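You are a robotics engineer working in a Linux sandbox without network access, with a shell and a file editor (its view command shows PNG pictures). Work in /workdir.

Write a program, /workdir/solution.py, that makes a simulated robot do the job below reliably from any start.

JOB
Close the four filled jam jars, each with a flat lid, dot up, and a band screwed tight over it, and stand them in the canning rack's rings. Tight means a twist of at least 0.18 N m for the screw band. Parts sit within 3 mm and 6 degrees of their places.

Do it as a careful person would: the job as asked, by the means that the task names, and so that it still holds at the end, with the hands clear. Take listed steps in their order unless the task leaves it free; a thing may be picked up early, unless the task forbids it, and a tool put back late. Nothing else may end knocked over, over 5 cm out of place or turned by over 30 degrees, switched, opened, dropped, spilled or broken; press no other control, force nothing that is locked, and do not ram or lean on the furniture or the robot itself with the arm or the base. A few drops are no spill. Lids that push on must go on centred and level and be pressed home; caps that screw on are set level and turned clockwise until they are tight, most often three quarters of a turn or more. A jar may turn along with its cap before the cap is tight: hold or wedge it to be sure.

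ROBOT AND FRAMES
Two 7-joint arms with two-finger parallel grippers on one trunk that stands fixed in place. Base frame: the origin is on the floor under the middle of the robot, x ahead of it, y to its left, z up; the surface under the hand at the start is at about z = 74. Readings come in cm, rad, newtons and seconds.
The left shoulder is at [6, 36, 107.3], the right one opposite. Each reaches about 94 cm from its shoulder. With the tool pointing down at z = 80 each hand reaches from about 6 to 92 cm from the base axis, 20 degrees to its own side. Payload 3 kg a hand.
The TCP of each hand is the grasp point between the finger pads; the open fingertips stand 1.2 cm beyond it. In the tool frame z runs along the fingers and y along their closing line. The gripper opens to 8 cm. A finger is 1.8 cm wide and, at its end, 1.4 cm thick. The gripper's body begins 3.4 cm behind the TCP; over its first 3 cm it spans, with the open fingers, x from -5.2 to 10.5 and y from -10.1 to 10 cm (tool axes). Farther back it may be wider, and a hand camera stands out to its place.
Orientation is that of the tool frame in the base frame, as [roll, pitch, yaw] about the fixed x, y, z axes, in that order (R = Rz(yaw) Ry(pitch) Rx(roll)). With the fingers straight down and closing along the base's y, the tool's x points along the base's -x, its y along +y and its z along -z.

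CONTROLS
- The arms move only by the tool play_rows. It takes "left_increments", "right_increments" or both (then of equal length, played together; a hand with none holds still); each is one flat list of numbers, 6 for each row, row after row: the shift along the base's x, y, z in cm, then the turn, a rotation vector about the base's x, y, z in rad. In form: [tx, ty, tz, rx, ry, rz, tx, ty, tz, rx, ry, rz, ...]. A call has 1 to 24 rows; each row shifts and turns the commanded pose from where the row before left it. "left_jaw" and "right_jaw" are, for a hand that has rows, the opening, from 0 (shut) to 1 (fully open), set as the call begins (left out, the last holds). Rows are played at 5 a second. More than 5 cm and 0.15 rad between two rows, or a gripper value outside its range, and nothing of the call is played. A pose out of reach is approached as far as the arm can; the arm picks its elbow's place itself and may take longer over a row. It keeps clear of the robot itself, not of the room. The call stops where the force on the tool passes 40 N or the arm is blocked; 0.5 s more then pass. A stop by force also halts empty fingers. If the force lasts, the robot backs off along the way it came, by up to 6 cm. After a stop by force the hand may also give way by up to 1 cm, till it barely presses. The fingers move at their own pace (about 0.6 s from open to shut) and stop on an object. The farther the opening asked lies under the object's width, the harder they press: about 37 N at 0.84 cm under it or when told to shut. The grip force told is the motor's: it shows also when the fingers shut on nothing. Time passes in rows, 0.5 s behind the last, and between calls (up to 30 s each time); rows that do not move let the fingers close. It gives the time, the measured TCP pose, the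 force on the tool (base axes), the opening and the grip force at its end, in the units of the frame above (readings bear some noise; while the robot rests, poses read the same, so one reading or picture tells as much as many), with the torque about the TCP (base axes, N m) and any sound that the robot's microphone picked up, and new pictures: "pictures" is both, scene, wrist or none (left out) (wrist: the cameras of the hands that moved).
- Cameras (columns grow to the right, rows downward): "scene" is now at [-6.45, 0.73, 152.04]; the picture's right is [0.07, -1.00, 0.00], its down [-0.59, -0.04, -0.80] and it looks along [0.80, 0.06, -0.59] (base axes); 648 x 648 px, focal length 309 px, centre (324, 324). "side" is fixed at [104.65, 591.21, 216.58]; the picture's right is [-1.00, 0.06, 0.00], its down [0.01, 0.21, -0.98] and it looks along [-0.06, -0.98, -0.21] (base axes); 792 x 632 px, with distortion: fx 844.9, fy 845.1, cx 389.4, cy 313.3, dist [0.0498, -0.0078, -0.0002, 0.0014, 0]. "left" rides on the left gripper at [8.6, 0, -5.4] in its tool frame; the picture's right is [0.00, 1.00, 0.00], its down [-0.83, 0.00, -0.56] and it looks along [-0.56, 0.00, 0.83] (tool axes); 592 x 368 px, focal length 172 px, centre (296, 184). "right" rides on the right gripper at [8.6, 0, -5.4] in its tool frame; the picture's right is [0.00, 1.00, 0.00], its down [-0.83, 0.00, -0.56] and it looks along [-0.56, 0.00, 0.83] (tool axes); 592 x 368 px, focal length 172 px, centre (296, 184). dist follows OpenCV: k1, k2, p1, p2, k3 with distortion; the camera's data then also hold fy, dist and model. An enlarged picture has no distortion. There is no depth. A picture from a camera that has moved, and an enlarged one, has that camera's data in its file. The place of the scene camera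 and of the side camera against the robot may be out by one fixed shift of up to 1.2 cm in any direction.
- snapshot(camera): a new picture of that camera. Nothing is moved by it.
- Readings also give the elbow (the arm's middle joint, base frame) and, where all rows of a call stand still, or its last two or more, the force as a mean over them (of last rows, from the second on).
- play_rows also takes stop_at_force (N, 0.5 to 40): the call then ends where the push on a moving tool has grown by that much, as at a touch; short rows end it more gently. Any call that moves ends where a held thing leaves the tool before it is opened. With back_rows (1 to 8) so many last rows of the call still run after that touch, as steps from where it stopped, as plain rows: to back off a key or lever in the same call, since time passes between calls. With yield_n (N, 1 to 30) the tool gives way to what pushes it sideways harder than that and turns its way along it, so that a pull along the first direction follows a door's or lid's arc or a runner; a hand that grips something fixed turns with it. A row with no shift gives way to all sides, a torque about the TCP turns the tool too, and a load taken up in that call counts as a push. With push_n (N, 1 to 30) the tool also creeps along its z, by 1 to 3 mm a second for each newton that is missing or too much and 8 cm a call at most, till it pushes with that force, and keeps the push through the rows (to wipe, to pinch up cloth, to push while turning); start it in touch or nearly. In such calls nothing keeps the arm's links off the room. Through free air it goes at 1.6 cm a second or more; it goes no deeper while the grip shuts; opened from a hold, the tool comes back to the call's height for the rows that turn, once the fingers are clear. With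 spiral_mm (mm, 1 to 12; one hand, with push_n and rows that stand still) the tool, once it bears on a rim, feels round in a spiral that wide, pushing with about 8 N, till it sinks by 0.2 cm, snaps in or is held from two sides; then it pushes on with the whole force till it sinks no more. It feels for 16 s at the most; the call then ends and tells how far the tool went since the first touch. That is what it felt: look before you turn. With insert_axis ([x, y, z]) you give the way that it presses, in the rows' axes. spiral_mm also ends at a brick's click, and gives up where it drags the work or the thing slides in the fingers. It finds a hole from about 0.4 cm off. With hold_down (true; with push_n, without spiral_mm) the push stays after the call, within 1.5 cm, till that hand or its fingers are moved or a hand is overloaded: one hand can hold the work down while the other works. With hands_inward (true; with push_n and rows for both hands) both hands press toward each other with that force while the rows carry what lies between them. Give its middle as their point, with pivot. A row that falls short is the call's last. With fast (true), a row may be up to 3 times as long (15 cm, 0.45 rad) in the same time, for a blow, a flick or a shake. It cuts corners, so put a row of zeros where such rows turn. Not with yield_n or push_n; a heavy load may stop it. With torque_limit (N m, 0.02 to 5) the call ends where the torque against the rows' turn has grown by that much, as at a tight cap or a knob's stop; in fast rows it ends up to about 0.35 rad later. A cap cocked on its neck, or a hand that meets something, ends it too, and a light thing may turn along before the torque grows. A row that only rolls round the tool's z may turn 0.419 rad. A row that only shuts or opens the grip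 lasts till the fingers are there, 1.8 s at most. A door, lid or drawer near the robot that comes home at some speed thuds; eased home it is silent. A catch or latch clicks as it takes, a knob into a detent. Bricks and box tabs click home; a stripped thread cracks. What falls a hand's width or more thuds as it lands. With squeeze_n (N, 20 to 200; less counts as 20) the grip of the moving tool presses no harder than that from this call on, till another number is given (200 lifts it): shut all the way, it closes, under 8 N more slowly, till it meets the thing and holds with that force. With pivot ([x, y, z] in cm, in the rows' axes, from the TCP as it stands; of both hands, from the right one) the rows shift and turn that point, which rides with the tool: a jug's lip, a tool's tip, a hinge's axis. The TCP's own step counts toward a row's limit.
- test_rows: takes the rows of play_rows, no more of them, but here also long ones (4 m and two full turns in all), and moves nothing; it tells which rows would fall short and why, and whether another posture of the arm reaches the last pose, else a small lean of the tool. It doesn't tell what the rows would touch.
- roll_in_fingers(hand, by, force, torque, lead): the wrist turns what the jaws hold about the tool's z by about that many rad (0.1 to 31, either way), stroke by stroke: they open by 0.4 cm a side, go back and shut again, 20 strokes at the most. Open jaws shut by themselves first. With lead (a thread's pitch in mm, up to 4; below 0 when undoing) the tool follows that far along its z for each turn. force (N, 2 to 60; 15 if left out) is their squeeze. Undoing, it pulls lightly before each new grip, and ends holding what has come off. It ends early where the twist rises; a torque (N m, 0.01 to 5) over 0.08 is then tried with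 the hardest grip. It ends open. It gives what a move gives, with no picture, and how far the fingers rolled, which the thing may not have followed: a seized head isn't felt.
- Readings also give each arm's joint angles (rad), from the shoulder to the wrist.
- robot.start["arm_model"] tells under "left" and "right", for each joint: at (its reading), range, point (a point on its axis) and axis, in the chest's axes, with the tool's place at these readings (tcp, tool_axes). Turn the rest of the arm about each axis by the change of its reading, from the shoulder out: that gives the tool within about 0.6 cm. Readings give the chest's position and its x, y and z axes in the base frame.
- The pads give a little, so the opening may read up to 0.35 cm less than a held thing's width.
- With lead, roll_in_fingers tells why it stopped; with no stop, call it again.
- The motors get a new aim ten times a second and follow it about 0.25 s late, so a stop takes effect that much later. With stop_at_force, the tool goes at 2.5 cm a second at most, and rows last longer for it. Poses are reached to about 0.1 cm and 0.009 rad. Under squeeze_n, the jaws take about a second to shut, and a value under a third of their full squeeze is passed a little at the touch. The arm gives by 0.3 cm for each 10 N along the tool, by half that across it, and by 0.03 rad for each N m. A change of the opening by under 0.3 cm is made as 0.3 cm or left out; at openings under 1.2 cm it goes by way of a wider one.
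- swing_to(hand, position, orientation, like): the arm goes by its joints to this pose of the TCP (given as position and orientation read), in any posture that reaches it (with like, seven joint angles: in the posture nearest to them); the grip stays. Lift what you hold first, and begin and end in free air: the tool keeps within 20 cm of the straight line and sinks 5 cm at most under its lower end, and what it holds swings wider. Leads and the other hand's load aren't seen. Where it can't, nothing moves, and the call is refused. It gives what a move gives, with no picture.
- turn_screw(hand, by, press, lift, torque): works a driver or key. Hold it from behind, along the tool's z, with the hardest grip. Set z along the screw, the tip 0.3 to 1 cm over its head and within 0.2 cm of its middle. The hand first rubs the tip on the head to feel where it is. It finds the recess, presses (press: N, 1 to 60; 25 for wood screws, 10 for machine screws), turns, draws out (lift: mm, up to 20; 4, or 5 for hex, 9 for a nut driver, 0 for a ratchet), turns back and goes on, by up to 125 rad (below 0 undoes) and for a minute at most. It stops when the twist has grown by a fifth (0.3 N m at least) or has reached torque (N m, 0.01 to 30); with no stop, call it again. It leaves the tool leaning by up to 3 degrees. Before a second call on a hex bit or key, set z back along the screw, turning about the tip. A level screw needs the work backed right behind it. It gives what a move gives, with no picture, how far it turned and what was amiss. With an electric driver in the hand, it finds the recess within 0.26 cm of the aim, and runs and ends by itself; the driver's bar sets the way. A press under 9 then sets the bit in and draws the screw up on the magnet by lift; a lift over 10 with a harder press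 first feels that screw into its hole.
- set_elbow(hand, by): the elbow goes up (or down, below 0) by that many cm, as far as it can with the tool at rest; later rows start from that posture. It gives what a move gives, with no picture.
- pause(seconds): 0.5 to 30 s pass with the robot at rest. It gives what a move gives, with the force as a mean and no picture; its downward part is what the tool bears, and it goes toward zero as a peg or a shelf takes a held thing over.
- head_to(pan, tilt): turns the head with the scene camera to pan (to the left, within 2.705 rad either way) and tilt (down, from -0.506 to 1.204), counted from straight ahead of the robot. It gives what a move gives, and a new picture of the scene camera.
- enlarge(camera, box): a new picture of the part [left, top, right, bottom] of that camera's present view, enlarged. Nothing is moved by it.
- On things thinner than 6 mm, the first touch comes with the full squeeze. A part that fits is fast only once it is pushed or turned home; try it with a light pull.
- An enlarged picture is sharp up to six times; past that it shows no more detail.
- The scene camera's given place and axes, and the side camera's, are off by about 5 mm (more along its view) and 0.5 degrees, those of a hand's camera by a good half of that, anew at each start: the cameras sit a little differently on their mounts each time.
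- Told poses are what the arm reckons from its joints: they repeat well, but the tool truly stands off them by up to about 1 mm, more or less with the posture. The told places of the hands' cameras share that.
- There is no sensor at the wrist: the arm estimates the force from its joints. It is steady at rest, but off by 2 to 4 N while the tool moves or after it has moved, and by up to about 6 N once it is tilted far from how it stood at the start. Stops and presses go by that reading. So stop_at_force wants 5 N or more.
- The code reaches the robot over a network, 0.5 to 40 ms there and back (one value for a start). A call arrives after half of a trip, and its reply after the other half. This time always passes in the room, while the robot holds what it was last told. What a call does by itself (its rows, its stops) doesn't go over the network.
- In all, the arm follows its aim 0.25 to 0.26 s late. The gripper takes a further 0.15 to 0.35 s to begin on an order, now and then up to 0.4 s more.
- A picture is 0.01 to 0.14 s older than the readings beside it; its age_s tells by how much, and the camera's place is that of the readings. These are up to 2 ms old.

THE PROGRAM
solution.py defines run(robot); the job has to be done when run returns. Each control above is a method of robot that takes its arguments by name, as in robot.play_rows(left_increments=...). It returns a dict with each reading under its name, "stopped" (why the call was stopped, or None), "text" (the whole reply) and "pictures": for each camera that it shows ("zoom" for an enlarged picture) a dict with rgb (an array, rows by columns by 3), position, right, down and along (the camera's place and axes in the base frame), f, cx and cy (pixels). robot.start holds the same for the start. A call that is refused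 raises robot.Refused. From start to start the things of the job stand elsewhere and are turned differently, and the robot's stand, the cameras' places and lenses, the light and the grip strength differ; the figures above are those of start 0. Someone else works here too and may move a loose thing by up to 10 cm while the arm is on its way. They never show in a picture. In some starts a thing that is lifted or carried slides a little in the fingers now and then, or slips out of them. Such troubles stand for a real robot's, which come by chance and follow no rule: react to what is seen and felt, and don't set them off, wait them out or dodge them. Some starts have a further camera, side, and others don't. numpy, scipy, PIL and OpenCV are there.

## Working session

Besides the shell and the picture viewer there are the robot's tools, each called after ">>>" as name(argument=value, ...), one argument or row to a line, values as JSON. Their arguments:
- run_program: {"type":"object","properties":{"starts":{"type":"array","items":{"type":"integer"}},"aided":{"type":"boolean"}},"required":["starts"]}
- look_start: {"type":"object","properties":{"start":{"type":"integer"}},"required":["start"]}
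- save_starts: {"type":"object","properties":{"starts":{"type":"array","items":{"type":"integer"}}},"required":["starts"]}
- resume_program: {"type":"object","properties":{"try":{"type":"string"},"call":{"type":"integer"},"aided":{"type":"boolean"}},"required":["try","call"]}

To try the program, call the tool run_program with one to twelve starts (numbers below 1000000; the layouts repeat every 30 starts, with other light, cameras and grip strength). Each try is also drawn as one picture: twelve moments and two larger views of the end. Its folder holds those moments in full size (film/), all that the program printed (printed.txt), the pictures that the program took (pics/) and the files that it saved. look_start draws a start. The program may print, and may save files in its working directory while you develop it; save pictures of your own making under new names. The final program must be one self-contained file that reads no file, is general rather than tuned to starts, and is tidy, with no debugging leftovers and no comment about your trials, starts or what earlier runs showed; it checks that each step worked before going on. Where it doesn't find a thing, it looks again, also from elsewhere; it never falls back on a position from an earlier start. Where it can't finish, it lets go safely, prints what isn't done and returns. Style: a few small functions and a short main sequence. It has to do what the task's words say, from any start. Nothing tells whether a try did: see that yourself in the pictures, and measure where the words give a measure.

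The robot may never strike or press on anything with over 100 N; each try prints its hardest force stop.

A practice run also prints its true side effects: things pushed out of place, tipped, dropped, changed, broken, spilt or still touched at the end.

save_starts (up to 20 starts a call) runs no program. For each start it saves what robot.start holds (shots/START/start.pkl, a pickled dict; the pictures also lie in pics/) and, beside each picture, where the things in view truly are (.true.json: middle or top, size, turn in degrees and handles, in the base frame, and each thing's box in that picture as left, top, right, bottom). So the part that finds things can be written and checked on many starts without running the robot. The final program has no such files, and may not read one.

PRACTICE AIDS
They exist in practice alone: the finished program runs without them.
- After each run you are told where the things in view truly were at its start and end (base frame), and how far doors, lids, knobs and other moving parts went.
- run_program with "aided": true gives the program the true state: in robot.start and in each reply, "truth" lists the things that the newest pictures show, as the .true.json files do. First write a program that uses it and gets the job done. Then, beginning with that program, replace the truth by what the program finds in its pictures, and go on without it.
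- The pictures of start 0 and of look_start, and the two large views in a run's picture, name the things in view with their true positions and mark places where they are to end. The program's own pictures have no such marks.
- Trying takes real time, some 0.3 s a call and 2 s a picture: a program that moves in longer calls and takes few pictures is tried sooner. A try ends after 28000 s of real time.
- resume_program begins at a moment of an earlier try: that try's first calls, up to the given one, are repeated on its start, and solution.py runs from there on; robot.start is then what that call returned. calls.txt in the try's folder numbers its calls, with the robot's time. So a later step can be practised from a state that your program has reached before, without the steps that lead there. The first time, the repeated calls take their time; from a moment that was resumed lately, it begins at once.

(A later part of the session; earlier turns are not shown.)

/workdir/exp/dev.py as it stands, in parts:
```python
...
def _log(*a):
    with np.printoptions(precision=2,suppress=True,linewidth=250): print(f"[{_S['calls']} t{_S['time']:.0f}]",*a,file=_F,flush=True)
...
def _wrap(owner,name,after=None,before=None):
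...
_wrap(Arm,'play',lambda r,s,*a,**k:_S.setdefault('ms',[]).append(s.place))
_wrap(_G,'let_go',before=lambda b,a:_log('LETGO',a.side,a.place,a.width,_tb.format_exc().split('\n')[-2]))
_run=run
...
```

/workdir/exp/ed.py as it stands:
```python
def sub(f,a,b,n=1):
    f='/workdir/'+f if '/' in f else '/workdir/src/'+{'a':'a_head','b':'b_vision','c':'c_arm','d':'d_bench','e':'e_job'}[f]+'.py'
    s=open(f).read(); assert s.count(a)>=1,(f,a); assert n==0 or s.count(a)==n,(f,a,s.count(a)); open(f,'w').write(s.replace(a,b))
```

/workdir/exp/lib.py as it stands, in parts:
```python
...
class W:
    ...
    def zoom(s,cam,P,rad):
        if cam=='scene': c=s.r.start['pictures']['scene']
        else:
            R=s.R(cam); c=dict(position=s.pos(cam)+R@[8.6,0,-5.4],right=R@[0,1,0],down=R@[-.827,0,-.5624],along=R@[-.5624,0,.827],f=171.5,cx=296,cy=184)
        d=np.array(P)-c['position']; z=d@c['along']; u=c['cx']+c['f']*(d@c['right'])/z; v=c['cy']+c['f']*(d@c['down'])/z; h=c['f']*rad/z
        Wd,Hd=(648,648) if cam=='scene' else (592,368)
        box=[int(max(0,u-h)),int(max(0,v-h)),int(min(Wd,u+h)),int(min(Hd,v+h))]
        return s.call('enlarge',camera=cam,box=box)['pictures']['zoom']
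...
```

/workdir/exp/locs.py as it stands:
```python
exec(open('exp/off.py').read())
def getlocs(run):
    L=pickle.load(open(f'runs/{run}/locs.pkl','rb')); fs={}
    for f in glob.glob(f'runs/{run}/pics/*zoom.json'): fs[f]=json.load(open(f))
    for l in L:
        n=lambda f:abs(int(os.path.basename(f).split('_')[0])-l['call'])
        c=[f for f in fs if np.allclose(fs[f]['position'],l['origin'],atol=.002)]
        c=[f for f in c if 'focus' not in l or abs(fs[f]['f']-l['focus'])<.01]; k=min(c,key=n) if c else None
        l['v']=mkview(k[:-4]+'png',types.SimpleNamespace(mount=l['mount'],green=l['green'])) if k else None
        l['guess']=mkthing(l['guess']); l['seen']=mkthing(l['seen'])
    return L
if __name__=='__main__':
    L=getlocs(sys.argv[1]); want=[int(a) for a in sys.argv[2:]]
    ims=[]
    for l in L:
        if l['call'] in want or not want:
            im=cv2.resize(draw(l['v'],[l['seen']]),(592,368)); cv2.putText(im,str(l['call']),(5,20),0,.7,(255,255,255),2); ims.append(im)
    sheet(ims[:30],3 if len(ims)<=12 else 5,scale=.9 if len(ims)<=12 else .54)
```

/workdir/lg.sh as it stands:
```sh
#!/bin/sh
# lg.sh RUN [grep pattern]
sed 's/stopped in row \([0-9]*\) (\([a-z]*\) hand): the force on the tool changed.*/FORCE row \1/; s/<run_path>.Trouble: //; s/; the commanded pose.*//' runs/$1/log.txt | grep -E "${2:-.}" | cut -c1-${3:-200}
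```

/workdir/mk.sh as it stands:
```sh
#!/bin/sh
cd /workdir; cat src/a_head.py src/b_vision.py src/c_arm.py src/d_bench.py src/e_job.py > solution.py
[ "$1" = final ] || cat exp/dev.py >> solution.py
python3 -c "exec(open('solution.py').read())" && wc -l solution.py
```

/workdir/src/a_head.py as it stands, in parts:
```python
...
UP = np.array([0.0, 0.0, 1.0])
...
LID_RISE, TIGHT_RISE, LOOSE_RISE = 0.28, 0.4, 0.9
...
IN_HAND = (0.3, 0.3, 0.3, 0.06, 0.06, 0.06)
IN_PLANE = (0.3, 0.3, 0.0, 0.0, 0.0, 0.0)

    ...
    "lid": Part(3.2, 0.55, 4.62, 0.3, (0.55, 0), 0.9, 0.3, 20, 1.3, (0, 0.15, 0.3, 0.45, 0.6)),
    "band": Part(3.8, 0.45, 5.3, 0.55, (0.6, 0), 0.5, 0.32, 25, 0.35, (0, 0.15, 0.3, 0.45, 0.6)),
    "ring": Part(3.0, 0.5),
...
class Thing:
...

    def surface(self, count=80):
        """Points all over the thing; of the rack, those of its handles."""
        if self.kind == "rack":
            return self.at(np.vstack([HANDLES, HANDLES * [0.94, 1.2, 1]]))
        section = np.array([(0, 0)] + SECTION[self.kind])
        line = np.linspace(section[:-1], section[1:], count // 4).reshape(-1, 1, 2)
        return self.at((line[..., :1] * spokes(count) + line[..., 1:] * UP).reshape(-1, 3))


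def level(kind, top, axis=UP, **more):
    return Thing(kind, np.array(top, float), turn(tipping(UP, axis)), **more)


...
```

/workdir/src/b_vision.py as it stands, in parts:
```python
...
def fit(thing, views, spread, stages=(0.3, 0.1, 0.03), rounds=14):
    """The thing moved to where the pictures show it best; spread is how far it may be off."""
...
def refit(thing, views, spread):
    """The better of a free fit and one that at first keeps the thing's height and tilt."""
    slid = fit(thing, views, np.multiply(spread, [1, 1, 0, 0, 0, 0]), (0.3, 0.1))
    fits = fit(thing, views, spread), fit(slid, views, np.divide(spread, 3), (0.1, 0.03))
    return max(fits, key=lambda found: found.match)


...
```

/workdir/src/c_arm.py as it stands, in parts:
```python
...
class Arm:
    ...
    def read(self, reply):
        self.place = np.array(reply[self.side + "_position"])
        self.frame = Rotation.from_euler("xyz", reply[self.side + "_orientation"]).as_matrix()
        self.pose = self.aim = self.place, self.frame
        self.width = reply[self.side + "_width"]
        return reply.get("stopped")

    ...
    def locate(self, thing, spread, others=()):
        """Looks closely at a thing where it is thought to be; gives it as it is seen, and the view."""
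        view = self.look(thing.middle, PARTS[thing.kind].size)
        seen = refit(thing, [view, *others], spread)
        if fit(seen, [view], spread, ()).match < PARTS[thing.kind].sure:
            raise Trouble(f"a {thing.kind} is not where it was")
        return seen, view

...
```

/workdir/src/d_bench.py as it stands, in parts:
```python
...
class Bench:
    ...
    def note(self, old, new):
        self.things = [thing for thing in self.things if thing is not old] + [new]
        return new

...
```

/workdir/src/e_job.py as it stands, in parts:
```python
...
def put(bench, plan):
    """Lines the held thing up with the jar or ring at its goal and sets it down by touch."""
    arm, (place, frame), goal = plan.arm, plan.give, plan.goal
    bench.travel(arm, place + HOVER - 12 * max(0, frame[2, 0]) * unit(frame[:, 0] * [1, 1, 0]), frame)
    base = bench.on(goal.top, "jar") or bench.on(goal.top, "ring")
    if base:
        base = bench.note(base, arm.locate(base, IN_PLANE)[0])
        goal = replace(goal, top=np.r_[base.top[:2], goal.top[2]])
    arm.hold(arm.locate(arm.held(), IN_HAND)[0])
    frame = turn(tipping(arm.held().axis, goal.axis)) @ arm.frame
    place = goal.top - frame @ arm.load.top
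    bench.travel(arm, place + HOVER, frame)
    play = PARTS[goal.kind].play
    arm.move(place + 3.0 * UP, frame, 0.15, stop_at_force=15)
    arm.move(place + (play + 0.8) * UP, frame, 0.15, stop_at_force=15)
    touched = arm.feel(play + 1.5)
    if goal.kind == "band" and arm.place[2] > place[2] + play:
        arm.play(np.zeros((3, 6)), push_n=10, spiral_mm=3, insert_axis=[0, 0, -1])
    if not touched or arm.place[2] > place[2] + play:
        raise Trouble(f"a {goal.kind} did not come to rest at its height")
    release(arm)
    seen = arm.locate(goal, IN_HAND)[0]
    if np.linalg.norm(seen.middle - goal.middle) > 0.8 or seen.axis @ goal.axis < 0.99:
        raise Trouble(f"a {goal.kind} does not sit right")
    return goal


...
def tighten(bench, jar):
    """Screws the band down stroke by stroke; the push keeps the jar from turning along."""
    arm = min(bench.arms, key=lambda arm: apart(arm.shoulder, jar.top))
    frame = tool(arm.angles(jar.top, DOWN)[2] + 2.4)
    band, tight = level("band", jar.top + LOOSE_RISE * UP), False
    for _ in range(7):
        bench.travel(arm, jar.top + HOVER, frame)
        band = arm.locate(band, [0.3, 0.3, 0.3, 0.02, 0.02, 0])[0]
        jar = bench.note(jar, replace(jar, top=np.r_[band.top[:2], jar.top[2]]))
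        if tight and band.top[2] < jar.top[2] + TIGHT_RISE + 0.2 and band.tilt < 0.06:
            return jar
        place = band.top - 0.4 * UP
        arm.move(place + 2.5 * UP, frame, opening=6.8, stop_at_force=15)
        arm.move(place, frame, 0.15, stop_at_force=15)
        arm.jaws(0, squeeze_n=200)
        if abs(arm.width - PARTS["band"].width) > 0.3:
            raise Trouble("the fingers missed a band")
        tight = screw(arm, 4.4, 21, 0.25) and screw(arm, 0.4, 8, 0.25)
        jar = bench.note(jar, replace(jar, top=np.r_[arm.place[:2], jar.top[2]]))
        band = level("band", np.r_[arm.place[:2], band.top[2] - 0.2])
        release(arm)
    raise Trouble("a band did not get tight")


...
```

View /workdir/v/a.png

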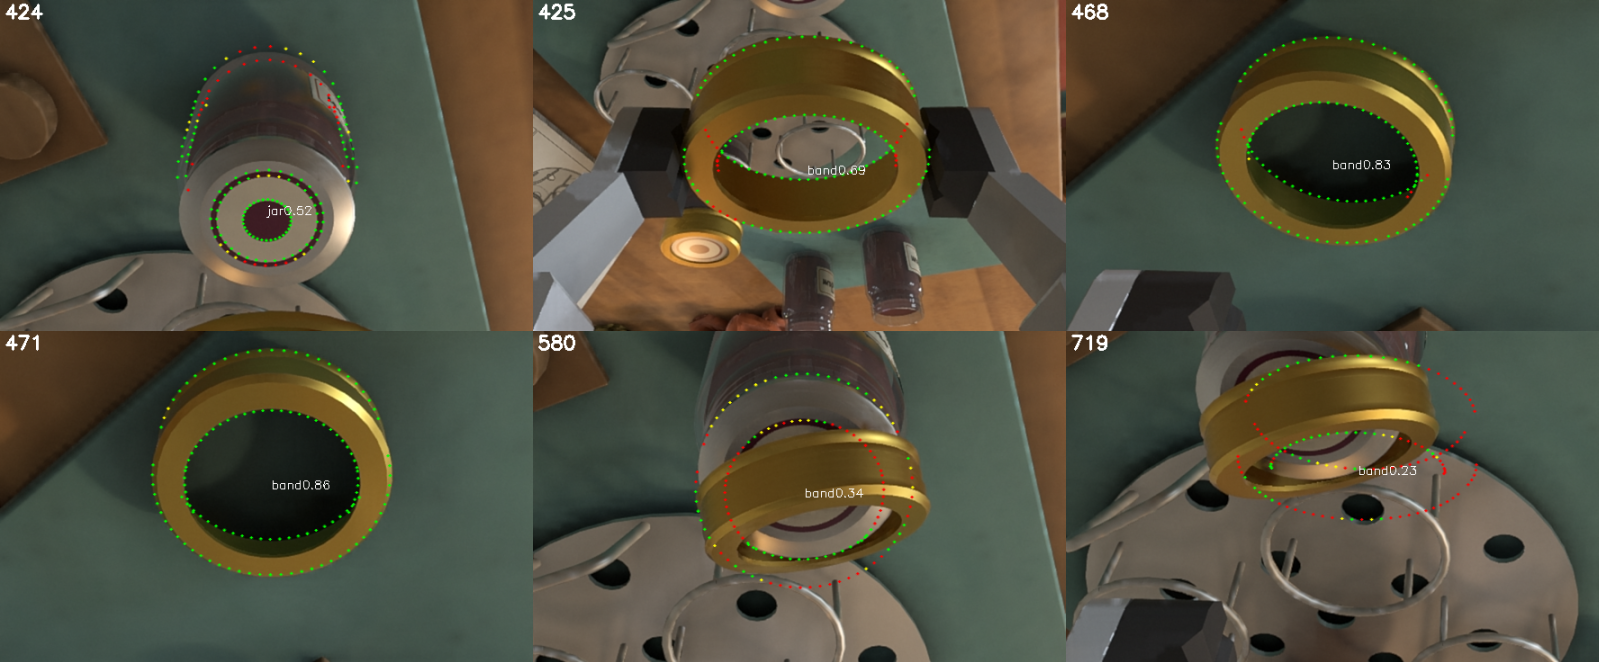

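```bash
cd /workdir && cat > exp/t13.py <<'E'
exec(open('exp/locs.py').read().split("if __name__")[0])
np.set_printoptions(precision=2)
def tr(l,name,p): return np.array(min([t['centre'] for t in l['truth'] if name in t['name']],key=lambda c:np.linalg.norm(p-c)))
for run in('016_start26','016_start1'):
    L=getlocs(run)
    for a,b in zip(L,L[1:]):
        if a['seen'].layers and b['seen'].kind=='band' and b['call']==a['call']+1 and b['seen'].match>.6:
            f=sorted(glob.glob(f'runs/{run}/pics/*zoom.json')); F=a['pose'][1]
            band=refit(b['guess'],[b['v']],IN_HAND); eb=band.top-.705*band.axis-tr(b,'band',band.top)
            lid=fit(level('lid',a['seen'].top+LID_RISE*UP),[a['v']],(.2,.2,.2,.02,.02,0)); el=lid.top-.28*UP-tr(a,'lid',lid.top)
            j=refit(a['guess'],[a['v']],IN_PLANE); ej=j.middle-tr(a,'jam',j.middle)
            k=refit(a['guess'],[a['v']],(.3,.3,.2,0,0,0)); ek=k.middle-tr(a,'jam',k.middle)
            print(a['call'],'band t%.1f'%np.degrees(band.tilt),'rel(toolxyz) lid',(eb-el)@F,'jarfix',(eb-ej)@F,'jarfree',(eb-ek)@F,'lid-jar',tr(a,'lid',lid.top)-tr(a,'jam',lid.top))
E
python3 exp/t13.py
```

```text
172 band t1.4 rel(toolxyz) lid [-0.08  0.06 -0.06] jarfix [ 0.02 -0.02 -0.06] jarfree [ 0.02 -0.02 -0.06] lid-jar [-0.1  0.1  3.4]
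335 band t0.9 rel(toolxyz) lid [-0.04 -0.02 -0.04] jarfix [ 0.01 -0.07  0.04] jarfree [ 0.02 -0.07  0.02] lid-jar [0.1 0.  3.4]
387 band t0.9 rel(toolxyz) lid [-0.03  0.02  0.05] jarfix [-0.08  0.13  0.05] jarfree [ 0.03  0.14 -0.12] lid-jar [ 0.1 -0.1  3.4]
443 band t0.1 rel(toolxyz) lid [ 0.01 -0.02 -0.09] jarfix [ 0.1  -0.05  0.01] jarfree [ 0.06 -0.05  0.11] lid-jar [ 0.  -0.1  3.4]
497 band t1.1 rel(toolxyz) lid [ 0.1  -0.05 -0.68] jarfix [ 0.08 -0.05 -0.06] jarfree [ 0.02 -0.05  0.1 ] lid-jar [ 0.  -0.1  3.4]
547 band t1.8 rel(toolxyz) lid [-0.05 -0.01  0.06] jarfix [-0.14  0.03  0.08] jarfree [-0.07  0.03 -0.04] lid-jar [ 0.  -0.1  3.4]
601 band t1.3 rel(toolxyz) lid [-0.01  0.04  0.01] jarfix [-0.09  0.07  0.  ] jarfree [-0.02  0.07 -0.11] lid-jar [ 0.  -0.1  3.4]
823 band t3.0 rel(toolxyz) lid [-0.08 -0.09 -0.14] jarfix [-0.13 -0.09 -0.01] jarfree [-0.08 -0.09 -0.11] lid-jar [0.  0.  3.4]
873 band t1.0 rel(toolxyz) lid [0.05 0.07 0.03] jarfix [0.06 0.05 0.03] jarfree [0.07 0.05 0.01] lid-jar [0.  0.  3.4]
97 band t1.3 rel(toolxyz) lid [ 0.04  0.01 -0.08] jarfix [ 0.01  0.   -0.01] jarfree [ 0.06  0.   -0.1 ] lid-jar [0.  0.  3.4]
152 band t1.5 rel(toolxyz) lid [ 0.05 -0.02  0.01] jarfix [ 0.06 -0.02  0.01] jarfree [ 0.08 -0.02 -0.03] lid-jar [0.  0.  3.4]
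321 band t0.7 rel(toolxyz) lid [ 0.11  0.06 -0.12] jarfix [ 0.07  0.04 -0.05] jarfree [0.01 0.05 0.08] lid-jar [0.  0.  3.4]
374 band t1.5 rel(toolxyz) lid [ 0.1  -0.07 -0.11] jarfix [ 0.08 -0.08 -0.06] jarfree [-0.03 -0.07  0.22] lid-jar [0.  0.  3.4]
424 band t0.9 rel(toolxyz) lid [-0.12  0.09  0.1 ] jarfix [-0.08  0.08  0.02] jarfree [-0.05  0.09 -0.02] lid-jar [0.  0.  3.4]
518 band t1.2 rel(toolxyz) lid [-0.1  -0.03 -0.02] jarfix [-0.11  0.05  0.05] jarfree [ 0.03  0.05 -0.17] lid-jar [0.1 0.  3.4]
570 band t1.2 rel(toolxyz) lid [ 0.03 -0.04  0.04] jarfix [0.07 0.05 0.05] jarfree [ 0.12  0.05 -0.04] lid-jar [0.1 0.  3.4]
680 band t0.9 rel(toolxyz) lid [ 0.08  0.   -0.17] jarfix [ 0.14  0.03 -0.09] jarfree [ 0.13  0.03 -0.07] lid-jar [ 0.  -0.1  3.4]
827 band t0.8 rel(toolxyz) lid [ 0.02  0.01 -0.03] jarfix [0.11 0.03 0.01] jarfree [0.1  0.03 0.03] lid-jar [ 0.  -0.1  3.4]
880 band t0.4 rel(toolxyz) lid [ 0.07 -0.03 -0.16] jarfix [ 0.16 -0.01 -0.05] jarfree [ 0.12 -0.01  0.03] lid-jar [ 0.  -0.1  3.4]
```

```bash
cd /workdir && python3 - <<'E'
exec(open('exp/ed.py').read())
sub('a','''IN_PLANE = (''','''LEVEL = (0.3, 0.3, 0.2, 0.0, 0.0, 0.0)
IN_PLANE = (''')
sub('a','0.55, (0.6, 0), 0.5, 0.32, 25, 0.35,','0.55, (0.68, 0), 0.5, 0.32, 25, 0.22,')
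sub('e','''        base = bench.note(base, arm.locate(base, IN_PLANE)[0])
        goal = replace(goal, top=np.r_[base.top[:2], goal.top[2]])
''','''        centre = arm.locate(base, LEVEL if base.kind == "jar" else IN_PLANE)[0].top
        bench.note(base, base.over(centre))
        goal = goal.over(centre)
''')
sub('a','''    def surface(self''','''    def over(self, place):
        """The thing moved sideways to a place."""
        return replace(self, top=np.r_[place[:2], self.top[2]])

    def surface(self''')
sub('e','replace(jar, top=np.r_[band.top[:2], jar.top[2]])','jar.over(band.top)')
sub('e','replace(jar, top=np.r_[arm.place[:2], jar.top[2]])','jar.over(arm.place)')
sub('exp/dev.py',"_wrap(_G,'let_go'","_wrap(Arm,'play',lambda r,s,*a,**k:'spiral_mm' in k and _log('  spiral',s.place))\n_wrap(_G,'let_go'")
E
./mk.sh; (sleep 120; top -b -n1 | head -15 > /workdir/v/top.txt) >/dev/null 2>&1 &
```

```text
1027 solution.py
```

>>> run_program(
  starts=[1,13,28],
  aided=true,
)

```text
start 1: the program ran to its end; ended at 1128 s after 638 calls; force stops 0; side effects: none; picture: runs/017_start1/film.png
truly, at the start (base frame, cm): canning rack middle [75.5, 1.7, 77.2], turned -90.0 degrees; filled jam jar middle [82.2, 19.4, 78.2], turned -84.0 degrees; flat jar lid middle [82.3, -14.7, 76.7], turned -90.0 degrees; filled jam jar middle [80.2, 28.8, 78.2], turned -95.0 degrees; flat jar lid middle [82.4, -22.7, 76.7], turned -90.0 degrees; filled jam jar middle [65.0, 16.6, 78.2], turned -1.0 degrees; flat jar lid middle [74.3, -14.8, 76.7], turned -90.0 degrees; filled jam jar middle [70.8, 26.4, 78.2], turned -102.0 degrees; flat jar lid middle [74.4, -22.8, 76.7], turned -90.0 degrees; screw band middle [87.2, -34.6, 75.2], turned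 92.0 degrees; screw band middle [59.2, -32.3, 75.3], turned 23.0 degrees; screw band middle [68.9, -31.3, 75.5], turned -38.0 degrees; screw band middle [63.8, -13.9, 75.5], turned 85.0 degrees; lid stand middle [78.3, -18.7, 75.6], turned -90.0 degrees; canning board middle [73.3, 1.7, 74.4], turned -90.0 degrees
truly, at the end (base frame, cm): canning rack middle [75.6, 1.8, 77.2], turned -90.0 degrees; filled jam jar middle [80.0, -2.6, 78.9], turned 20.0 degrees; flat jar lid middle [79.9, 6.2, 82.3], turned 146.0 degrees; filled jam jar middle [71.2, 6.1, 78.9], turned 159.0 degrees; flat jar lid middle [71.3, 6.1, 82.3], turned -146.0 degrees; filled jam jar middle [79.9, 6.3, 78.9], turned -135.0 degrees; flat jar lid middle [80.0, -2.6, 82.3], turned 144.0 degrees; filled jam jar middle [71.2, -2.6, 78.9], turned -167.0 degrees; flat jar lid middle [71.2, -2.6, 82.3], turned -115.0 degrees; screw band middle [80.0, -2.6, 82.0], turned 43.0 degrees; screw band middle [71.2, -2.6, 82.0], turned -48.0 degrees; screw band middle [71.2, 6.1, 82.0], turned 171.0 degrees; screw band middle [79.9, 6.3, 82.0], turned -114.0 degrees
Looking again: a band does not sit right
All four jars are closed and stand in the rack.

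start 13: the program crashed; ended at 967 s after 533 calls; force stops 0; side effects: none; picture: runs/017_start13/film.png
truly, at the start (base frame, cm): canning rack middle [75.2, 2.0, 77.2], turned -90.0 degrees; filled jam jar middle [54.6, 14.4, 76.6], turned -94.0 degrees; flat jar lid middle [82.0, -14.5, 76.7], turned -90.0 degrees; filled jam jar middle [65.3, 28.6, 78.2], turned 99.0 degrees; flat jar lid middle [82.0, -22.5, 76.7], turned -90.0 degrees; filled jam jar middle [58.2, -0.8, 77.9], turned -123.0 degrees; flat jar lid middle [74.0, -14.5, 76.7], turned -90.0 degrees; filled jam jar middle [73.2, 36.5, 78.2], turned 17.0 degrees; flat jar lid middle [74.0, -22.5, 76.7], turned -90.0 degrees; screw band middle [85.8, -34.8, 75.2], turned 64.0 degrees; screw band middle [59.5, -10.6, 75.5], turned -80.0 degrees; screw band middle [59.2, -21.4, 75.4], turned 109.0 degrees; screw band middle [67.9, -33.9, 75.5], turned -179.0 degrees; canning board middle [73.0, 2.0, 74.4], turned -90.0 degrees; lid stand middle [78.0, -18.5, 75.6], turned -90.0 degrees
truly, at the end (base frame, cm): canning rack middle [72.3, 1.5, 77.2], turned -91.0 degrees; filled jam jar middle [65.6, -14.2, 78.2], turned 64.0 degrees; flat jar lid middle [76.6, -3.0, 82.3], turned -103.0 degrees; filled jam jar middle [76.9, 5.9, 78.9], turned 43.0 degrees; flat jar lid middle [82.1, -22.5, 76.7], turned -90.0 degrees; filled jam jar middle [76.6, -2.9, 78.9], turned -40.0 degrees; flat jar lid middle [76.8, 5.9, 82.3], turned 6.0 degrees; filled jam jar middle [73.3, 36.5, 78.2], turned 17.0 degrees; flat jar lid middle [74.1, -22.5, 76.7], turned -90.0 degrees; screw band middle [85.9, -34.8, 75.2], turned 63.0 degrees; screw band middle [76.6, -2.9, 82.0], turned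 -91.0 degrees; screw band middle [76.9, 5.9, 82.0], turned 21.0 degrees; screw band middle [68.0, -33.9, 75.5], turned -179.0 degrees; lid stand middle [78.1, -18.5, 75.6], turned -90.0 degrees; canning board middle [73.1, 2.0, 74.4], turned -90.0 degrees; canning leaflet middle [101.1, -3.5, 87.3], turned -90.0 degrees
Looking again: a ring is not where it was
Looking again: a band did not come to rest at its height
Looking again: the left arm fell short
Traceback (most recent call last):
  File "solution.py", line 954, in run
    finish_one(bench, [jar for jar in bench.all("jar") if jar not in done])
    ~~~~~~~~~~^^^^^^^^^^^^^^^^^^^^^^^^^^^^^^^^^^^^^^^^^^^^^^^^^^^^^^^^^^^^^
  File "solution.py", line 929, in finish_one
    jar = cover(bench, jar, "lid", LID_RISE)
  File "solution.py", line 880, in cover
    part = carry(bench, bench.all(kind), lambda _: [level(kind, jar.top + rise * UP)])
  File "solution.py", line 842, in carry
    plans = [plan for thing in things if (plan := bench.plan(thing, goals_for(thing)))]
                                                  ~~~~~~~~~~^^^^^^^^^^^^^^^^^^^^^^^^^
  File "solution.py", line 745, in plan
    if plan.score > -np.inf and self.alone(plan.arm).reaches(over[0], plan.take, over[1], plan.give):
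                                ~~~~~~~~~~^^^^^^^^^^
  File "solution.py", line 754, in alone
    self.arms[arm is self.arms[0]].park()
    ~~~~~~~~~~~~~~~~~~~~~~~~~~~~~~~~~~~^^
  File "solution.py", line 637, in park
    self.move(np.r_[self.place[:2], max(self.place[2], 94)])
    ~~~~~~~~~^^^^^^^^^^^^^^^^^^^^^^^^^^^^^^^^^^^^^^^^^^^^^^^
  File "solution.py", line 993, in g
    r=f(*a,**k)
  File "solution.py", line 574, in move
    raise Trouble(f"the {self.side} arm fell short")
<run_path>.Trouble: the left arm fell short

During handling of the above exception, another exception occurred:

Traceback (most recent call last):
  File "solution.py", line 1026, in run
    try: _run(_Robot(robot))
         ~~~~^^^^^^^^^^^^^^^
  File "solution.py", line 961, in run
    let_go(bench, arm)
    ~~~~~~^^^^^^^^^^^^
  File "solution.py", line 993, in g
    r=f(*a,**k)
  File "solution.py", line 942, in let_go
    release(arm)
    ~~~~~~~^^^^^
  File "solution.py", line 832, in release
    arm.move(arm.place + HOVER)
    ~~~~~~~~^^^^^^^^^^^^^^^^^^^
  File "solution.py", line 993, in g
    r=f(*a,**k)
  File "solution.py", line 574, in move
    raise Trouble(f"the {self.side} arm fell short")
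<run_path>.Trouble: the left arm fell short

start 28: the program crashed; ended at 541 s after 312 calls; force stops 0; side effects: jam lid2 is still touched; picture: runs/017_start28/film.png
truly, at the start (base frame, cm): canning rack middle [75.2, 2.0, 77.2], turned -90.0 degrees; filled jam jar middle [91.3, 28.2, 76.6], turned -95.0 degrees; flat jar lid middle [82.0, -14.5, 76.7], turned -90.0 degrees; filled jam jar middle [78.1, 27.5, 78.2], turned 162.0 degrees; flat jar lid middle [82.0, -22.5, 76.7], turned -90.0 degrees; filled jam jar middle [54.9, 24.5, 76.6], turned 87.0 degrees; flat jar lid middle [74.0, -14.5, 76.7], turned -90.0 degrees; filled jam jar middle [69.0, 29.5, 78.2], turned -45.0 degrees; flat jar lid middle [74.0, -22.5, 76.7], turned -90.0 degrees; screw band middle [67.7, -33.7, 75.5], turned 40.0 degrees; screw band middle [60.5, -1.9, 75.5], turned 8.0 degrees; screw band middle [64.5, -21.8, 75.5], turned -90.0 degrees; screw band middle [58.7, -32.5, 75.2], turned 104.0 degrees; canning board middle [73.0, 2.0, 74.4], turned -90.0 degrees; lid stand middle [78.0, -18.5, 75.6], turned -90.0 degrees
truly, at the end (base frame, cm): canning rack middle [75.2, 2.0, 77.2], turned -90.0 degrees; filled jam jar middle [91.3, 28.2, 76.6], turned -95.0 degrees; flat jar lid middle [79.6, 6.5, 82.3], turned 88.0 degrees; filled jam jar middle [79.7, 6.4, 78.9], turned 23.0 degrees; flat jar lid middle [82.1, -22.5, 76.7], turned -90.0 degrees; filled jam jar middle [54.9, 24.5, 76.6], turned 87.0 degrees; flat jar lid middle [66.5, -11.5, 81.6], turned 45.0 degrees; filled jam jar middle [66.4, -11.5, 78.2], turned -48.0 degrees; flat jar lid middle [74.1, -22.5, 76.7], turned -90.0 degrees; screw band middle [67.8, -33.7, 75.5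], turned 40.0 degrees; screw band middle [79.7, 6.4, 82.0], turned 137.0 degrees; screw band middle [66.4, -11.5, 81.6], turned 175.0 degrees; screw band middle [58.7, -32.5, 75.2], turned 104.0 degrees; lid stand middle [78.1, -18.5, 75.6], turned -90.0 degrees; canning board middle [73.0, 2.0, 74.4], turned -90.0 degrees; canning leaflet middle [99.6, 0.3, 87.3], turned -89.0 degrees
d thi
Traceback (most recent call last):
  File "solution.py", line 954, in run
    finish_one(bench, [jar for jar in bench.all("jar") if jar not in done])
    ~~~~~~~~~~^^^^^^^^^^^^^^^^^^^^^^^^^^^^^^^^^^^^^^^^^^^^^^^^^^^^^^^^^^^^^
  File "solution.py", line 932, in finish_one
    stow(bench, tighten(bench, jar))
    ~~~~^^^^^^^^^^^^^^^^^^^^^^^^^^^^
  File "solution.py", line 922, in stow
    if not carry(bench, [jar], lambda _: goals):
           ~~~~~^^^^^^^^^^^^^^^^^^^^^^^^^^^^^^^
  File "solution.py", line 844, in carry
    return bench.note(None, put(bench, pick(bench, max(plans, key=lambda plan: min(plan.score, 0)))))
                            ~~~^^^^^^^^^^^^^^^^^^^^^^^^^^^^^^^^^^^^^^^^^^^^^^^^^^^^^^^^^^^^^^^^^^^^^
  File "solution.py", line 804, in put
    bench.travel(arm, place + HOVER - 12 * max(0, frame[2, 0]) * unit(frame[:, 0] * [1, 1, 0]), frame)
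    ~~~~~~~~~~~~^^^^^^^^^^^^^^^^^^^^^^^^^^^^^^^^^^^^^^^^^^^^^^^^^^^^^^^^^^^^^^^^^^^^^^^^^^^^^^^^^^^^^^
  File "solution.py", line 765, in travel
    arm.move(np.r_[arm.place[:2], height])
    ~~~~~~~~^^^^^^^^^^^^^^^^^^^^^^^^^^^^^^
  File "solution.py", line 993, in g
    r=f(*a,**k)
  File "solution.py", line 568, in move
    raise Trouble(f"the {self.side} arm was stopped: {stopped}")
<run_path>.Trouble: the right arm was stopped: stopped in row 4 (right hand): the held thing left the tool; the commanded pose is now the measured one

During handling of the above exception, another exception occurred:

Traceback (most recent call last):
  File "solution.py", line 1026, in run
    try: _run(_Robot(robot))
         ~~~~^^^^^^^^^^^^^^^
  File "solution.py", line 961, in run
    let_go(bench, arm)
    ~~~~~~^^^^^^^^^^^^
  File "solution.py", line 993, in g
    r=f(*a,**k)
  File "solution.py", line 940, in let_go
    arm.move(place + 2 * UP, frame, 0.1, stop_at_force=15)
    ~~~~~~~~^^^^^^^^^^^^^^^^^^^^^^^^^^^^^^^^^^^^^^^^^^^^^^
  File "solution.py", line 993, in g
    r=f(*a,**k)
  File "solution.py", line 568, in move
    raise Trouble(f"the {self.side} arm was stopped: {stopped}")
<run_path>.Trouble: the right arm was stopped: stopped in row 2 (right hand): the force on the tool changed by as much as was asked; the commanded pose now lies on the row's line, as far along as the tool got
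```

```bash
cd /workdir; cat v/top.txt | tail -9 | cut -c1-90; tail -qn1 runs/017*/log.txt; ./lg.sh 017_start1 'screw |LETGO|felt|spiral|move ' 150 | head -50;  ./lg.sh 017_start1 . 170 | grep -B6 LETGO
```

```text
  PID USER      PR  NI    VIRT    RES    SHR S  %CPU  %MEM     TIME+ COMMAND
    1 root      10 -10   68888  15884  10048 S   0.0   0.4   0:41.02 process_a+
    2 root      20   0       0      0      0 S   0.0   0.0   0:00.00 kthreadd
    3 root      20   0       0      0      0 S   0.0   0.0   0:00.00 pool_work+
    4 root       0 -20       0      0      0 I   0.0   0.0   0:00.00 kworker/R+
    5 root       0 -20       0      0      0 I   0.0   0.0   0:00.00 kworker/R+
    6 root       0 -20       0      0      0 I   0.0   0.0   0:00.00 kworker/R+
    7 root       0 -20       0      0      0 I   0.0   0.0   0:00.00 kworker/R+
    8 root       0 -20       0      0      0 I   0.0   0.0   0:00.00 kworker/R+
[638 t1128] END real 1559 cpu 164
[533 t967] END real 1329 cpu 130
[312 t541] END real 752 cpu 63
[74 t139]   felt True [64.67 16.82 82.82] sank 1.38 F [0.1, -0.3, 1.0]
[102 t174]   felt True [64.99 16.59 82.72] sank 1.11 F [0.9, 0.0, -0.8]
[111 t194]   screw False turned 4.39 [65.15 16.62 81.6 ] w 5.33 F [-5.4, 3.4, 28.9] Tz 0.16
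[121 t218]   screw True turned 3.7 [65.54 16.6  81.43] w 5.22 F [-1.3, 0.4, 0.0] Tz -0.1
[122 t220]   screw True turned 0.07 [65.75 16.71 81.4 ] w 5.22 F [-1.0, 1.4, 4.3] Tz -0.1
[148 t261]   felt True [79.75  6.21 80.15] sank 1.13 F [-0.9, 0.1, -0.4]
[197 t362]   felt True [ 66.04 -10.94  79.52] sank 1.21 F [-0.1, -1.2, -1.5]
[225 t406]   felt True [ 66.   -11.18  82.84] sank 1.85 F [0.9, -0.9, -1.0]
[249 t437]   felt True [ 66.1  -10.78  82.59] sank 1.06 F [1.3, -1.6, -0.6]
[252 t440] LETGO right [ 66.11 -10.83  90.07] 6.62 a band does not sit right
[286 t522]   screw False turned 4.4 [ 66.19 -11.34  81.68] w 5.22 F [2.2, -2.2, 28.0] Tz -0.03
[296 t547]   screw True turned 3.79 [ 66.3  -11.05  81.3 ] w 5.22 F [-0.1, -3.5, -0.2] Tz -0.09
[297 t549]   screw True turned 0.1 [ 66.45 -10.84  81.26] w 5.22 F [-2.7, -2.1, 2.0] Tz -0.06
[323 t592]   felt True [79.74 -2.66 80.22] sank 1.04 F [-0.7, -1.0, -3.7]
[371 t685]   felt True [ 66.13 -10.89  79.3 ] sank 1.03 F [0.6, -0.2, -3.2]
[397 t719]   felt True [ 66.21 -11.02  82.82] sank 1.51 F [-0.7, -0.7, -2.2]
[420 t746]   felt True [ 66.31 -10.8   82.6 ] sank 1.01 F [0.0, -1.5, -1.4]
[429 t766]   screw False turned 4.4 [ 66.43 -11.11  81.68] w 5.29 F [-4.8, -7.5, 30.4] Tz -0.16
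[440 t791]   screw True turned 3.66 [ 66.77 -10.96  81.29] w 5.29 F [-0.6, -4.0, 0.2] Tz -0.11
[441 t794]   screw True turned 0.18 [ 66.96 -10.59  81.32] w 5.29 F [-2.4, -1.8, 3.1] Tz -0.13
[465 t832]   felt True [71.28  6.12 80.07] sank 1.0 F [-0.8, -0.6, -3.4]
[512 t925]   felt True [ 66.12 -10.96  79.35] sank 1.12 F [2.7, -0.7, 1.3]
[537 t959]   felt True [ 66.22 -11.11  82.82] sank 1.48 F [0.1, -0.1, -1.0]
[559 t988]   felt True [ 66.2 -11.2  82.7] sank 0.98 F [-0.1, -0.1, -1.2]
[568 t1008]   screw False turned 4.4 [ 66.29 -11.11  81.68] w 5.22 F [-7.2, -2.3, 28.0] Tz -0.17
[579 t1033]   screw True turned 3.86 [ 66.59 -11.07  81.3 ] w 5.22 F [0.1, -1.3, 1.1] Tz -0.16
[580 t1035]   screw True turned 0.01 [ 66.7  -11.03  81.32] w 5.22 F [-1.7, -2.1, 2.9] Tz -0.18
[610 t1082]   felt True [71.05 -2.72 80.19] sank 1.08 F [0.2, -1.4, -3.0]
[236 t414]    seen band[87.11, -34.7, 75.86] t8.6 m0.87 d [ 0.02 -0.02 -0.11]  | err [-0.12, -0.0, -0.03] t10
[241 t423]   held right w 5.22 lean 17 at [ 86.94 -34.66  75.98] miss [-0.01 -0.05 -0.01]
[244 t427]    seen jar*[65.98, -10.94, 81.61] t0.0 m0.64 d [-0.04 -0.03  0.01]  | err [-0.12, 0.16, 0.01] t0
[245 t427]    seen band[67.19, -7.52, 90.04] t4.7 m0.94 d [-0.1   0.04 -0.01]  | err [-0.02, 0.23, 0.04] t4
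[249 t437]   felt True [ 66.1  -10.78  82.59] sank 1.06 F [1.3, -1.6, -0.6]
[252 t440]    seen band[65.96, -10.83, 81.59] t3.8 m0.69 d [-0.02  0.11 -0.91]  | err [-0.07, 0.33, -0.91] t0
[252 t440] LETGO right [ 66.11 -10.83  90.07] 6.62 a band does not sit right
```

```bash
cd /workdir && ./lg.sh 017_start13 . 200 | grep -B7 LETGO; ./lg.sh 017_start13 PICK; echo; ./lg.sh 017_start28 . 200 | tail -16
```

```text
[163 t292]   screw True turned 0.18 [67.02 14.2  81.24] w 5.26 F [-1.8, -1.2, 1.2] Tz -0.05
[168 t299]    seen band[66.94, 14.31, 81.96] t0.2 m0.84 d [-0.08  0.11  0.15]  | err [0.14, 0.11, -0.04] t0
[169 t299] PICK jar**[66.94, 14.31, 81.6] t0.0 m4.00 left lean 9 to [79.68  6.42 82.3 ] score 15.0
[171 t304]    seen jar**[66.79, 14.2, 81.64] t0.3 m0.76 d [-0.14 -0.11  0.04]  | err [0.01, -0.0, 0.04] t0
[174 t306]    seen jar**[66.8, 14.25, 81.65] t0.3 m0.74 d [0.01 0.06 0.01]  | err [0.01, 0.06, 0.05] t0
[179 t314]   held left w 5.28 lean 9 at [66.9  14.22 79.4 ] miss [ 0.07  0.02 -0.15]
[182 t320]    seen ring[79.59, 5.06, 75.5] t0.0 m0.16 d [-0.08 -1.36  0.  ] 
[182 t320] LETGO left [77.84  6.4  87.55] 5.28 a ring is not where it was
--
[246 t436]    seen band[59.04, -21.37, 76.1] t13.9 m0.89 d [-0.01 -0.02  0.03]  | err [0.01, 0.03, 0.02] t15
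[251 t444]   held right w 5.26 lean 9 at [ 59.03 -21.26  76.21] miss [-0.08  0.11 -0.03]
[254 t448]    seen jar*[65.67, -13.57, 81.57] t0.0 m0.57 d [-0.08 -0.07 -0.03]  | err [-0.03, 0.03, -0.03] t0
[255 t448]    seen band[66.32, -11.72, 89.93] t2.9 m0.88 d [-0.1  -0.03 -0.05]  | err [0.04, 0.11, -0.07] t2
[259 t456]   felt True [ 65.67 -13.4   83.53] sank 0.16 F [0.1, -0.3, 1.8]
[260 t473]    play_rows {'push_n': 10, 'spiral_mm': 3, 'insert_axis': [0, 0, -1]} the right tool went since the first touch: [0.05, 0.0, -0.27]
[260 t473]   spiral [ 65.69 -13.38  83.27]
[260 t473] LETGO right [ 65.69 -13.38  83.27] 5.24 a band did not come to rest at its height
--
[515 t940]   held left w 5.26 lean 60 at [53.16 14.61 77.43] miss [-0.1   0.06 -0.03]
[519 t948]    seen jar[56.49, -19.19, 89.11] t2.7 m0.56 d [-0.12 -0.01  0.09]  | err [0.04, 0.16, 0.11] t0
[523 t957]   felt True [ 65.13 -14.5   79.77] sank 0.99 F [-1.9, -1.9, -0.4]
[526 t960]    seen jar[65.5, -14.1, 81.9] t2.2 m0.51 d [-0.25 -0.1   0.3 ]  | err [-0.02, -0.01, 0.31] t0
[527 t961]    play_rows {} left hand out of reach, approached as far as the arm can: row 2 (row 2: the arm would meet the other arm; short by 3.1 cm and 0.0 rad)
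[528 t962]    play_rows {} left hand out of reach, approached as far as the arm can: row 1 (row 1: the arm would meet the other arm; short by 3.1 cm and 0.017 rad)
[529 t963]    play_rows {} left hand out of reach, approached as far as the arm can: row 1 (row 1: the arm would meet the other arm; short by 3.1 cm and 0.017 rad)
[529 t963] LETGO left [ 65.09 -14.52  90.87] 6.67 the left arm fell short
[56 t97] PICK jar[57.25, -0.8, 81.24] t16.2 m0.59 right lean 0 to [65.5  14.25 81.6 ] score 13.7
[80 t145] PICK lid[82.04, -14.47, 77.02] t3.5 m0.40 right lean 0 to [65.5  14.25 81.88] score 9.3
[105 t176] PICK band[59.63, -10.49, 76.1] t0.0 m0.43 right lean 0 to [65.52 14.15 82.5 ] score 10.0
[169 t299] PICK jar**[66.94, 14.31, 81.6] t0.0 m4.00 left lean 9 to [79.68  6.42 82.3 ] score 15.0
[215 t379] PICK jar*[66.91, 14.28, 81.69] t0.0 m1.00 left lean 0 to [ 65.75 -13.5   81.6 ] score 14.0
[241 t430] PICK band[59.11, -21.62, 76.23] t0.0 m0.44 right lean 0 to [ 65.75 -13.5   82.5 ] score 10.0
[308 t574] PICK jar**[65.91, -13.02, 81.6] t0.0 m0.00 right lean 9 to [76.54 -3.03 82.3 ] score 15.6
[358 t653] PICK jar[65.41, 28.6, 81.65] t0.9 m0.58 left lean 0 to [ 65.75 -13.5   81.6 ] score 13.9
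[384 t707] PICK lid[74.09, -14.48, 77.05] t3.8 m0.39 right lean 9 to [ 65.75 -13.5   81.88] score 9.1
[408 t738] PICK band[59.0, -21.59, 76.11] t0.0 m0.46 right lean 0 to [ 65.8  -13.45  82.5 ] score 10.0
[457 t833] PICK jar**[67.05, -13.25, 81.6] t0.0 m4.00 left lean 0 to [76.78  5.77 82.3 ] score 15.3
[505 t906] PICK jar[51.4, 14.61, 76.91] t88.0 m0.30 left lean 60 to [ 65.75 -14.    81.6 ] score 11.0

[283 t491]   spiral [ 66.26 -11.19  82.34]
[287 t496]    seen band[66.19, -11.41, 82.33] t0.8 m0.74 d [ 0.1  -0.29 -0.17]  | err [0.1, 0.2, -0.17] t0
[289 t500]    seen band[66.13, -11.64, 82.39] t1.5 m0.69 d [ 0.05 -0.52 -0.11]  | err [0.02, -0.02, -0.11] t0
[293 t511]    play_rows {'push_n': 28, 'torque_limit': 0.25} stopped in row 13 (right hand): the torque grew by the amount asked
[293 t511]   screw True turned 1.71 [ 66.31 -11.46  81.83] w 5.22 F [1.1, -2.0, 0.8] Tz -0.25
[294 t514]    play_rows {'push_n': 28, 'torque_limit': 0.25} stopped in row 8 (right hand): the torque grew by the amount asked
[294 t514]   screw True turned 0.17 [ 66.46 -11.41  81.85] w 5.22 F [-0.1, -1.2, 2.0] Tz -0.08
[298 t520]    seen band[66.38, -11.53, 82.19] t1.9 m0.75 d [-0.08 -0.12  0.  ]  | err [-0.13, -0.05, -0.11] t0
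[299 t520] PICK jar**[66.38, -11.53, 81.6] t0.0 m4.06 right lean -14 to [79.76 -2.25 82.3 ] score 13.2
[301 t525]    seen jar**[66.63, -11.17, 81.73] t3.1 m0.57 d [0.25 0.36 0.13]  | err [0.04, 0.16, 0.14] t0
[304 t527]    seen jar**[66.46, -11.32, 81.7] t0.9 m0.56 d [-0.17 -0.14 -0.03]  | err [-0.0, 0.14, 0.1] t0
[309 t536]   held right w 5.35 lean -14 at [ 66.38 -11.45  79.51] miss [-0.04 -0.02 -0.15]
[310 t537]    play_rows {} stopped in row 4 (right hand): the held thing left the tool
[310 t537] LETGO right [ 66.35 -11.45  87.62] 4.19 the right arm was stopped: stopped in row 4 (right hand): the held thing left the tool
[312 t541]    play_rows {'stop_at_force': 15} FORCE row 2
[312 t541] END real 752 cpu 63
```

```bash
cd /workdir && ./lg.sh 017_start28 . 200 | tail -30 | head -15; ./lg.sh 017_start28 'screw |spiral|felt' 150| head -8;  ./lg.sh 017_start13 'screw |spiral|felt|cal' 150; ./lg.sh 017_start13 SURVEY 600 | sed -n 2,3p; python3 exp/locs.py 017_start28 $(./lg.sh 017_start28 seen | tail -9 | sed 's/^\[\([0-9]*\) .*/\1/')
```

```text
[245 t425]    seen lid[74.08, -14.43, 77.06] t1.4 m0.97 d [-0.1   0.03  0.15]  | err [0.07, 0.07, 0.08] t0
[250 t433]   held right w 4.59 lean 9 at [ 74.21 -14.39  77.31] miss [0.07 0.09 0.  ]
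[253 t439]    seen jar[66.04, -11.13, 81.61] t0.0 m0.69 d [ 0.04 -0.13  0.01]  | err [0.04, 0.07, 0.01] t0
[254 t439]    seen lid[66.79, -9.24, 89.36] t0.3 m0.94 d [-0.04  0.13 -0.04]  | err [-0.01, 0.16, 0.08] t0
[258 t448]   felt True [ 66.07 -11.05  82.9 ] sank 1.4 F [0.0, 0.0, 1.5]
[261 t451]    seen lid[66.09, -11.13, 81.87] t0.5 m0.97 d [ 0.05 -0.   -0.01]  | err [0.09, 0.07, -0.01] t0
[264 t451] PICK band[64.89, -21.85, 76.16] t0.0 m0.44 right lean 0 to [ 66.04 -11.13  82.5 ] score 10.0
[266 t453]    seen band[64.66, -21.64, 76.17] t1.1 m0.80 d [-0.24  0.2   0.01]  | err [0.15, 0.16, -0.03] t0
[269 t455]    seen band[64.62, -21.7, 76.24] t1.6 m0.81 d [-0.04 -0.05  0.08]  | err [0.1, 0.11, 0.04] t0
[274 t463]   held right w 5.26 lean 0 at [ 64.63 -21.83  76.33] miss [ 0.01 -0.13 -0.04]
[277 t466]    seen jar*[66.09, -11.12, 81.58] t0.0 m0.70 d [ 0.05  0.01 -0.02]  | err [0.09, 0.08, -0.02] t0
[278 t466]    seen band[66.09, -10.99, 90.02] t1.1 m0.76 d [ 0.1   0.04 -0.06]  | err [0.01, 0.22, 0.02] t0
[282 t474]   felt True [ 66.08 -11.34  82.88] sank 0.73 F [-1.1, 0.3, 0.6]
[283 t491]    play_rows {'push_n': 10, 'spiral_mm': 3, 'insert_axis': [0, 0, -1]} the right tool went since the first touch: [0.14, 0.14, -0.53]
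[283 t491]   spiral [ 66.26 -11.19  82.34]
[74 t139]   felt True [ 66.09 -10.85  79.98] sank 1.13 F [-0.6, 1.9, -0.7]
[102 t176]   felt True [ 66.15 -10.67  82.86] sank 1.41 F [-0.4, -1.3, 1.1]
[130 t209]   felt True [ 66.17 -11.15  82.71] sank 0.8 F [-1.1, 2.6, 1.3]
[143 t236]   screw False turned 4.39 [ 66.26 -10.92  81.66] w 5.29 F [-3.4, -1.2, 28.3] Tz 0.07
[153 t263]   screw True turned 4.28 [ 66.79 -11.18  81.32] w 5.29 F [-0.1, -0.6, 1.6] Tz 0.02
[154 t264]   screw True turned 0.01 [ 66.85 -11.13  81.26] w 5.29 F [-3.1, 0.6, 5.8] Tz -0.26
[183 t313]   felt True [79.71  6.46 80.21] sank 1.15 F [-0.9, 1.9, -1.1]
[231 t411]   felt True [ 66.03 -11.09  79.43] sank 1.14 F [-0.6, 0.8, -2.7]
[40 t71] cal left [ 0.06  0.17  0.11 -0.18  0.69  0.3 ] 0.36
[52 t97] cal right [ 0.43 -0.12  0.42 -0.59 -0.21 -0.37] 0.29
[73 t142]   felt True [65.44 14.16 79.34] sank 1.18 F [-0.3, 1.0, 0.0]
[98 t174]   felt True [65.47 14.34 82.9 ] sank 1.35 F [-0.3, 1.1, 2.8]
[129 t219]   felt True [65.56 14.21 82.92] sank 1.13 F [0.6, 0.6, 2.9]
[141 t244]   screw False turned 4.4 [65.79 14.09 81.5 ] w 5.26 F [-8.4, 3.8, 28.6] Tz 0.1
[152 t268]   screw True turned 1.8 [66.26 13.98 81.51] w 5.35 F [-2.0, -2.0, 2.6] Tz 0.07
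[153 t271]   screw False turned 0.4 [66.3  13.93 81.47] w 5.35 F [-7.6, 0.8, 27.2] Tz 0.06
[162 t289]   screw True turned 1.39 [66.66 14.08 81.26] w 5.26 F [-2.9, -2.3, 2.1] Tz -0.01
[163 t292]   screw True turned 0.18 [67.02 14.2  81.24] w 5.26 F [-1.8, -1.2, 1.2] Tz -0.05
[187 t334]   felt True [66.93 14.21 79.43] sank 1.96 F [-3.5, -2.4, -2.7]
[232 t421]   felt True [ 65.83 -13.34  79.6 ] sank 1.0 F [-1.0, -1.3, -2.9]
[259 t456]   felt True [ 65.67 -13.4   83.53] sank 0.16 F [0.1, -0.3, 1.8]
[260 t473]    play_rows {'push_n': 10, 'spiral_mm': 3, 'insert_axis': [0, 0, -1]} the right tool went since the first touch: [0.05, 0.0, -0.27]
[260 t473]   spiral [ 65.69 -13.38  83.27]
[267 t489]   felt False [ 59.1  -21.26  75.96] sank 2.29 F [-1.0, -0.2, 9.0]
[302 t567]   screw True turned 0.25 [ 65.76 -13.32  81.44] w 5.28 F [1.5, 0.8, 0.6] Tz -0.02
[303 t570]   screw True turned 0.22 [ 65.92 -12.99  81.44] w 5.28 F [-1.4, -1.4, 6.4] Tz 0.0
[327 t605]   felt True [76.41 -2.75 80.26] sank 1.28 F [0.2, -0.1, 3.2]
[375 t698]   felt True [ 65.79 -13.44  79.45] sank 1.12 F [-0.2, -1.0, -0.9]
[402 t735]   felt True [ 65.92 -13.46  82.93] sank 1.34 F [1.7, 1.6, 3.0]
[426 t764]   felt True [ 65.68 -13.42  82.57] sank 1.06 F [-0.1, 0.9, 1.5]
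[435 t784]   screw False turned 4.4 [ 65.77 -13.38  81.48] w 5.3 F [-8.3, -0.4, 28.2] Tz -0.02
[446 t811]   screw True turned 4.01 [ 66.55 -13.34  81.43] w 5.3 F [-0.9, 1.9, 1.9] Tz 0.01
[447 t813]   screw True turned 0.13 [ 66.88 -13.22  81.43] w 5.3 F [-0.7, 0.8, 4.5] Tz -0.01
[475 t860]   felt True [76.86  6.03 80.28] sank 1.2 F [-0.1, 0.1, -0.7]
[523 t957]   felt True [ 65.13 -14.5   79.77] sank 0.99 F [-1.9, -1.9, -0.4]
[214 t379] SURVEY rack [72.24  1.48 75.5 ] 0.7 jar*[66.91, 14.28, 81.69] t0.0 m1.00; jar[65.37, 28.62, 81.67] t1.0 m0.62; jar[73.29, 36.52, 81.66] t0.4 m0.61; jar[51.3, 14.82, 76.68] t90.2 m0.32; lid[74.05, -22.48, 77.15] t1.5 m0.44; lid[74.06, -14.47, 77.02] t2.3 m0.39; lid[82.05, -22.47, 77.05] t0.9 m0.37; band[85.81, -34.88, 75.97] t0.0 m0.55; band[68.03, -34.09, 76.01] t0.0 m0.52; band[59.11, -21.62, 76.23] t0.0 m0.44
[294 t535] SURVEY rack [72.24  1.49 75.5 ] 0.69 jar**[65.37, -13.75, 81.83] t0.0 m2.00; jar[73.3, 36.52, 81.64] t0.2 m0.60; jar[65.41, 28.62, 81.68] t1.5 m0.56; jar[51.34, 14.74, 76.45] t92.4 m0.27; lid[74.07, -22.48, 77.1] t1.6 m0.44; lid[74.08, -14.47, 77.03] t3.5 m0.40; lid[82.07, -22.46, 77.04] t1.7 m0.37; band[85.95, -35.01, 75.61] t0.0 m0.58; band[68.13, -33.92, 76.11] t0.0 m0.53; band[59.04, -21.54, 76.1] t0.0 m0.46
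```

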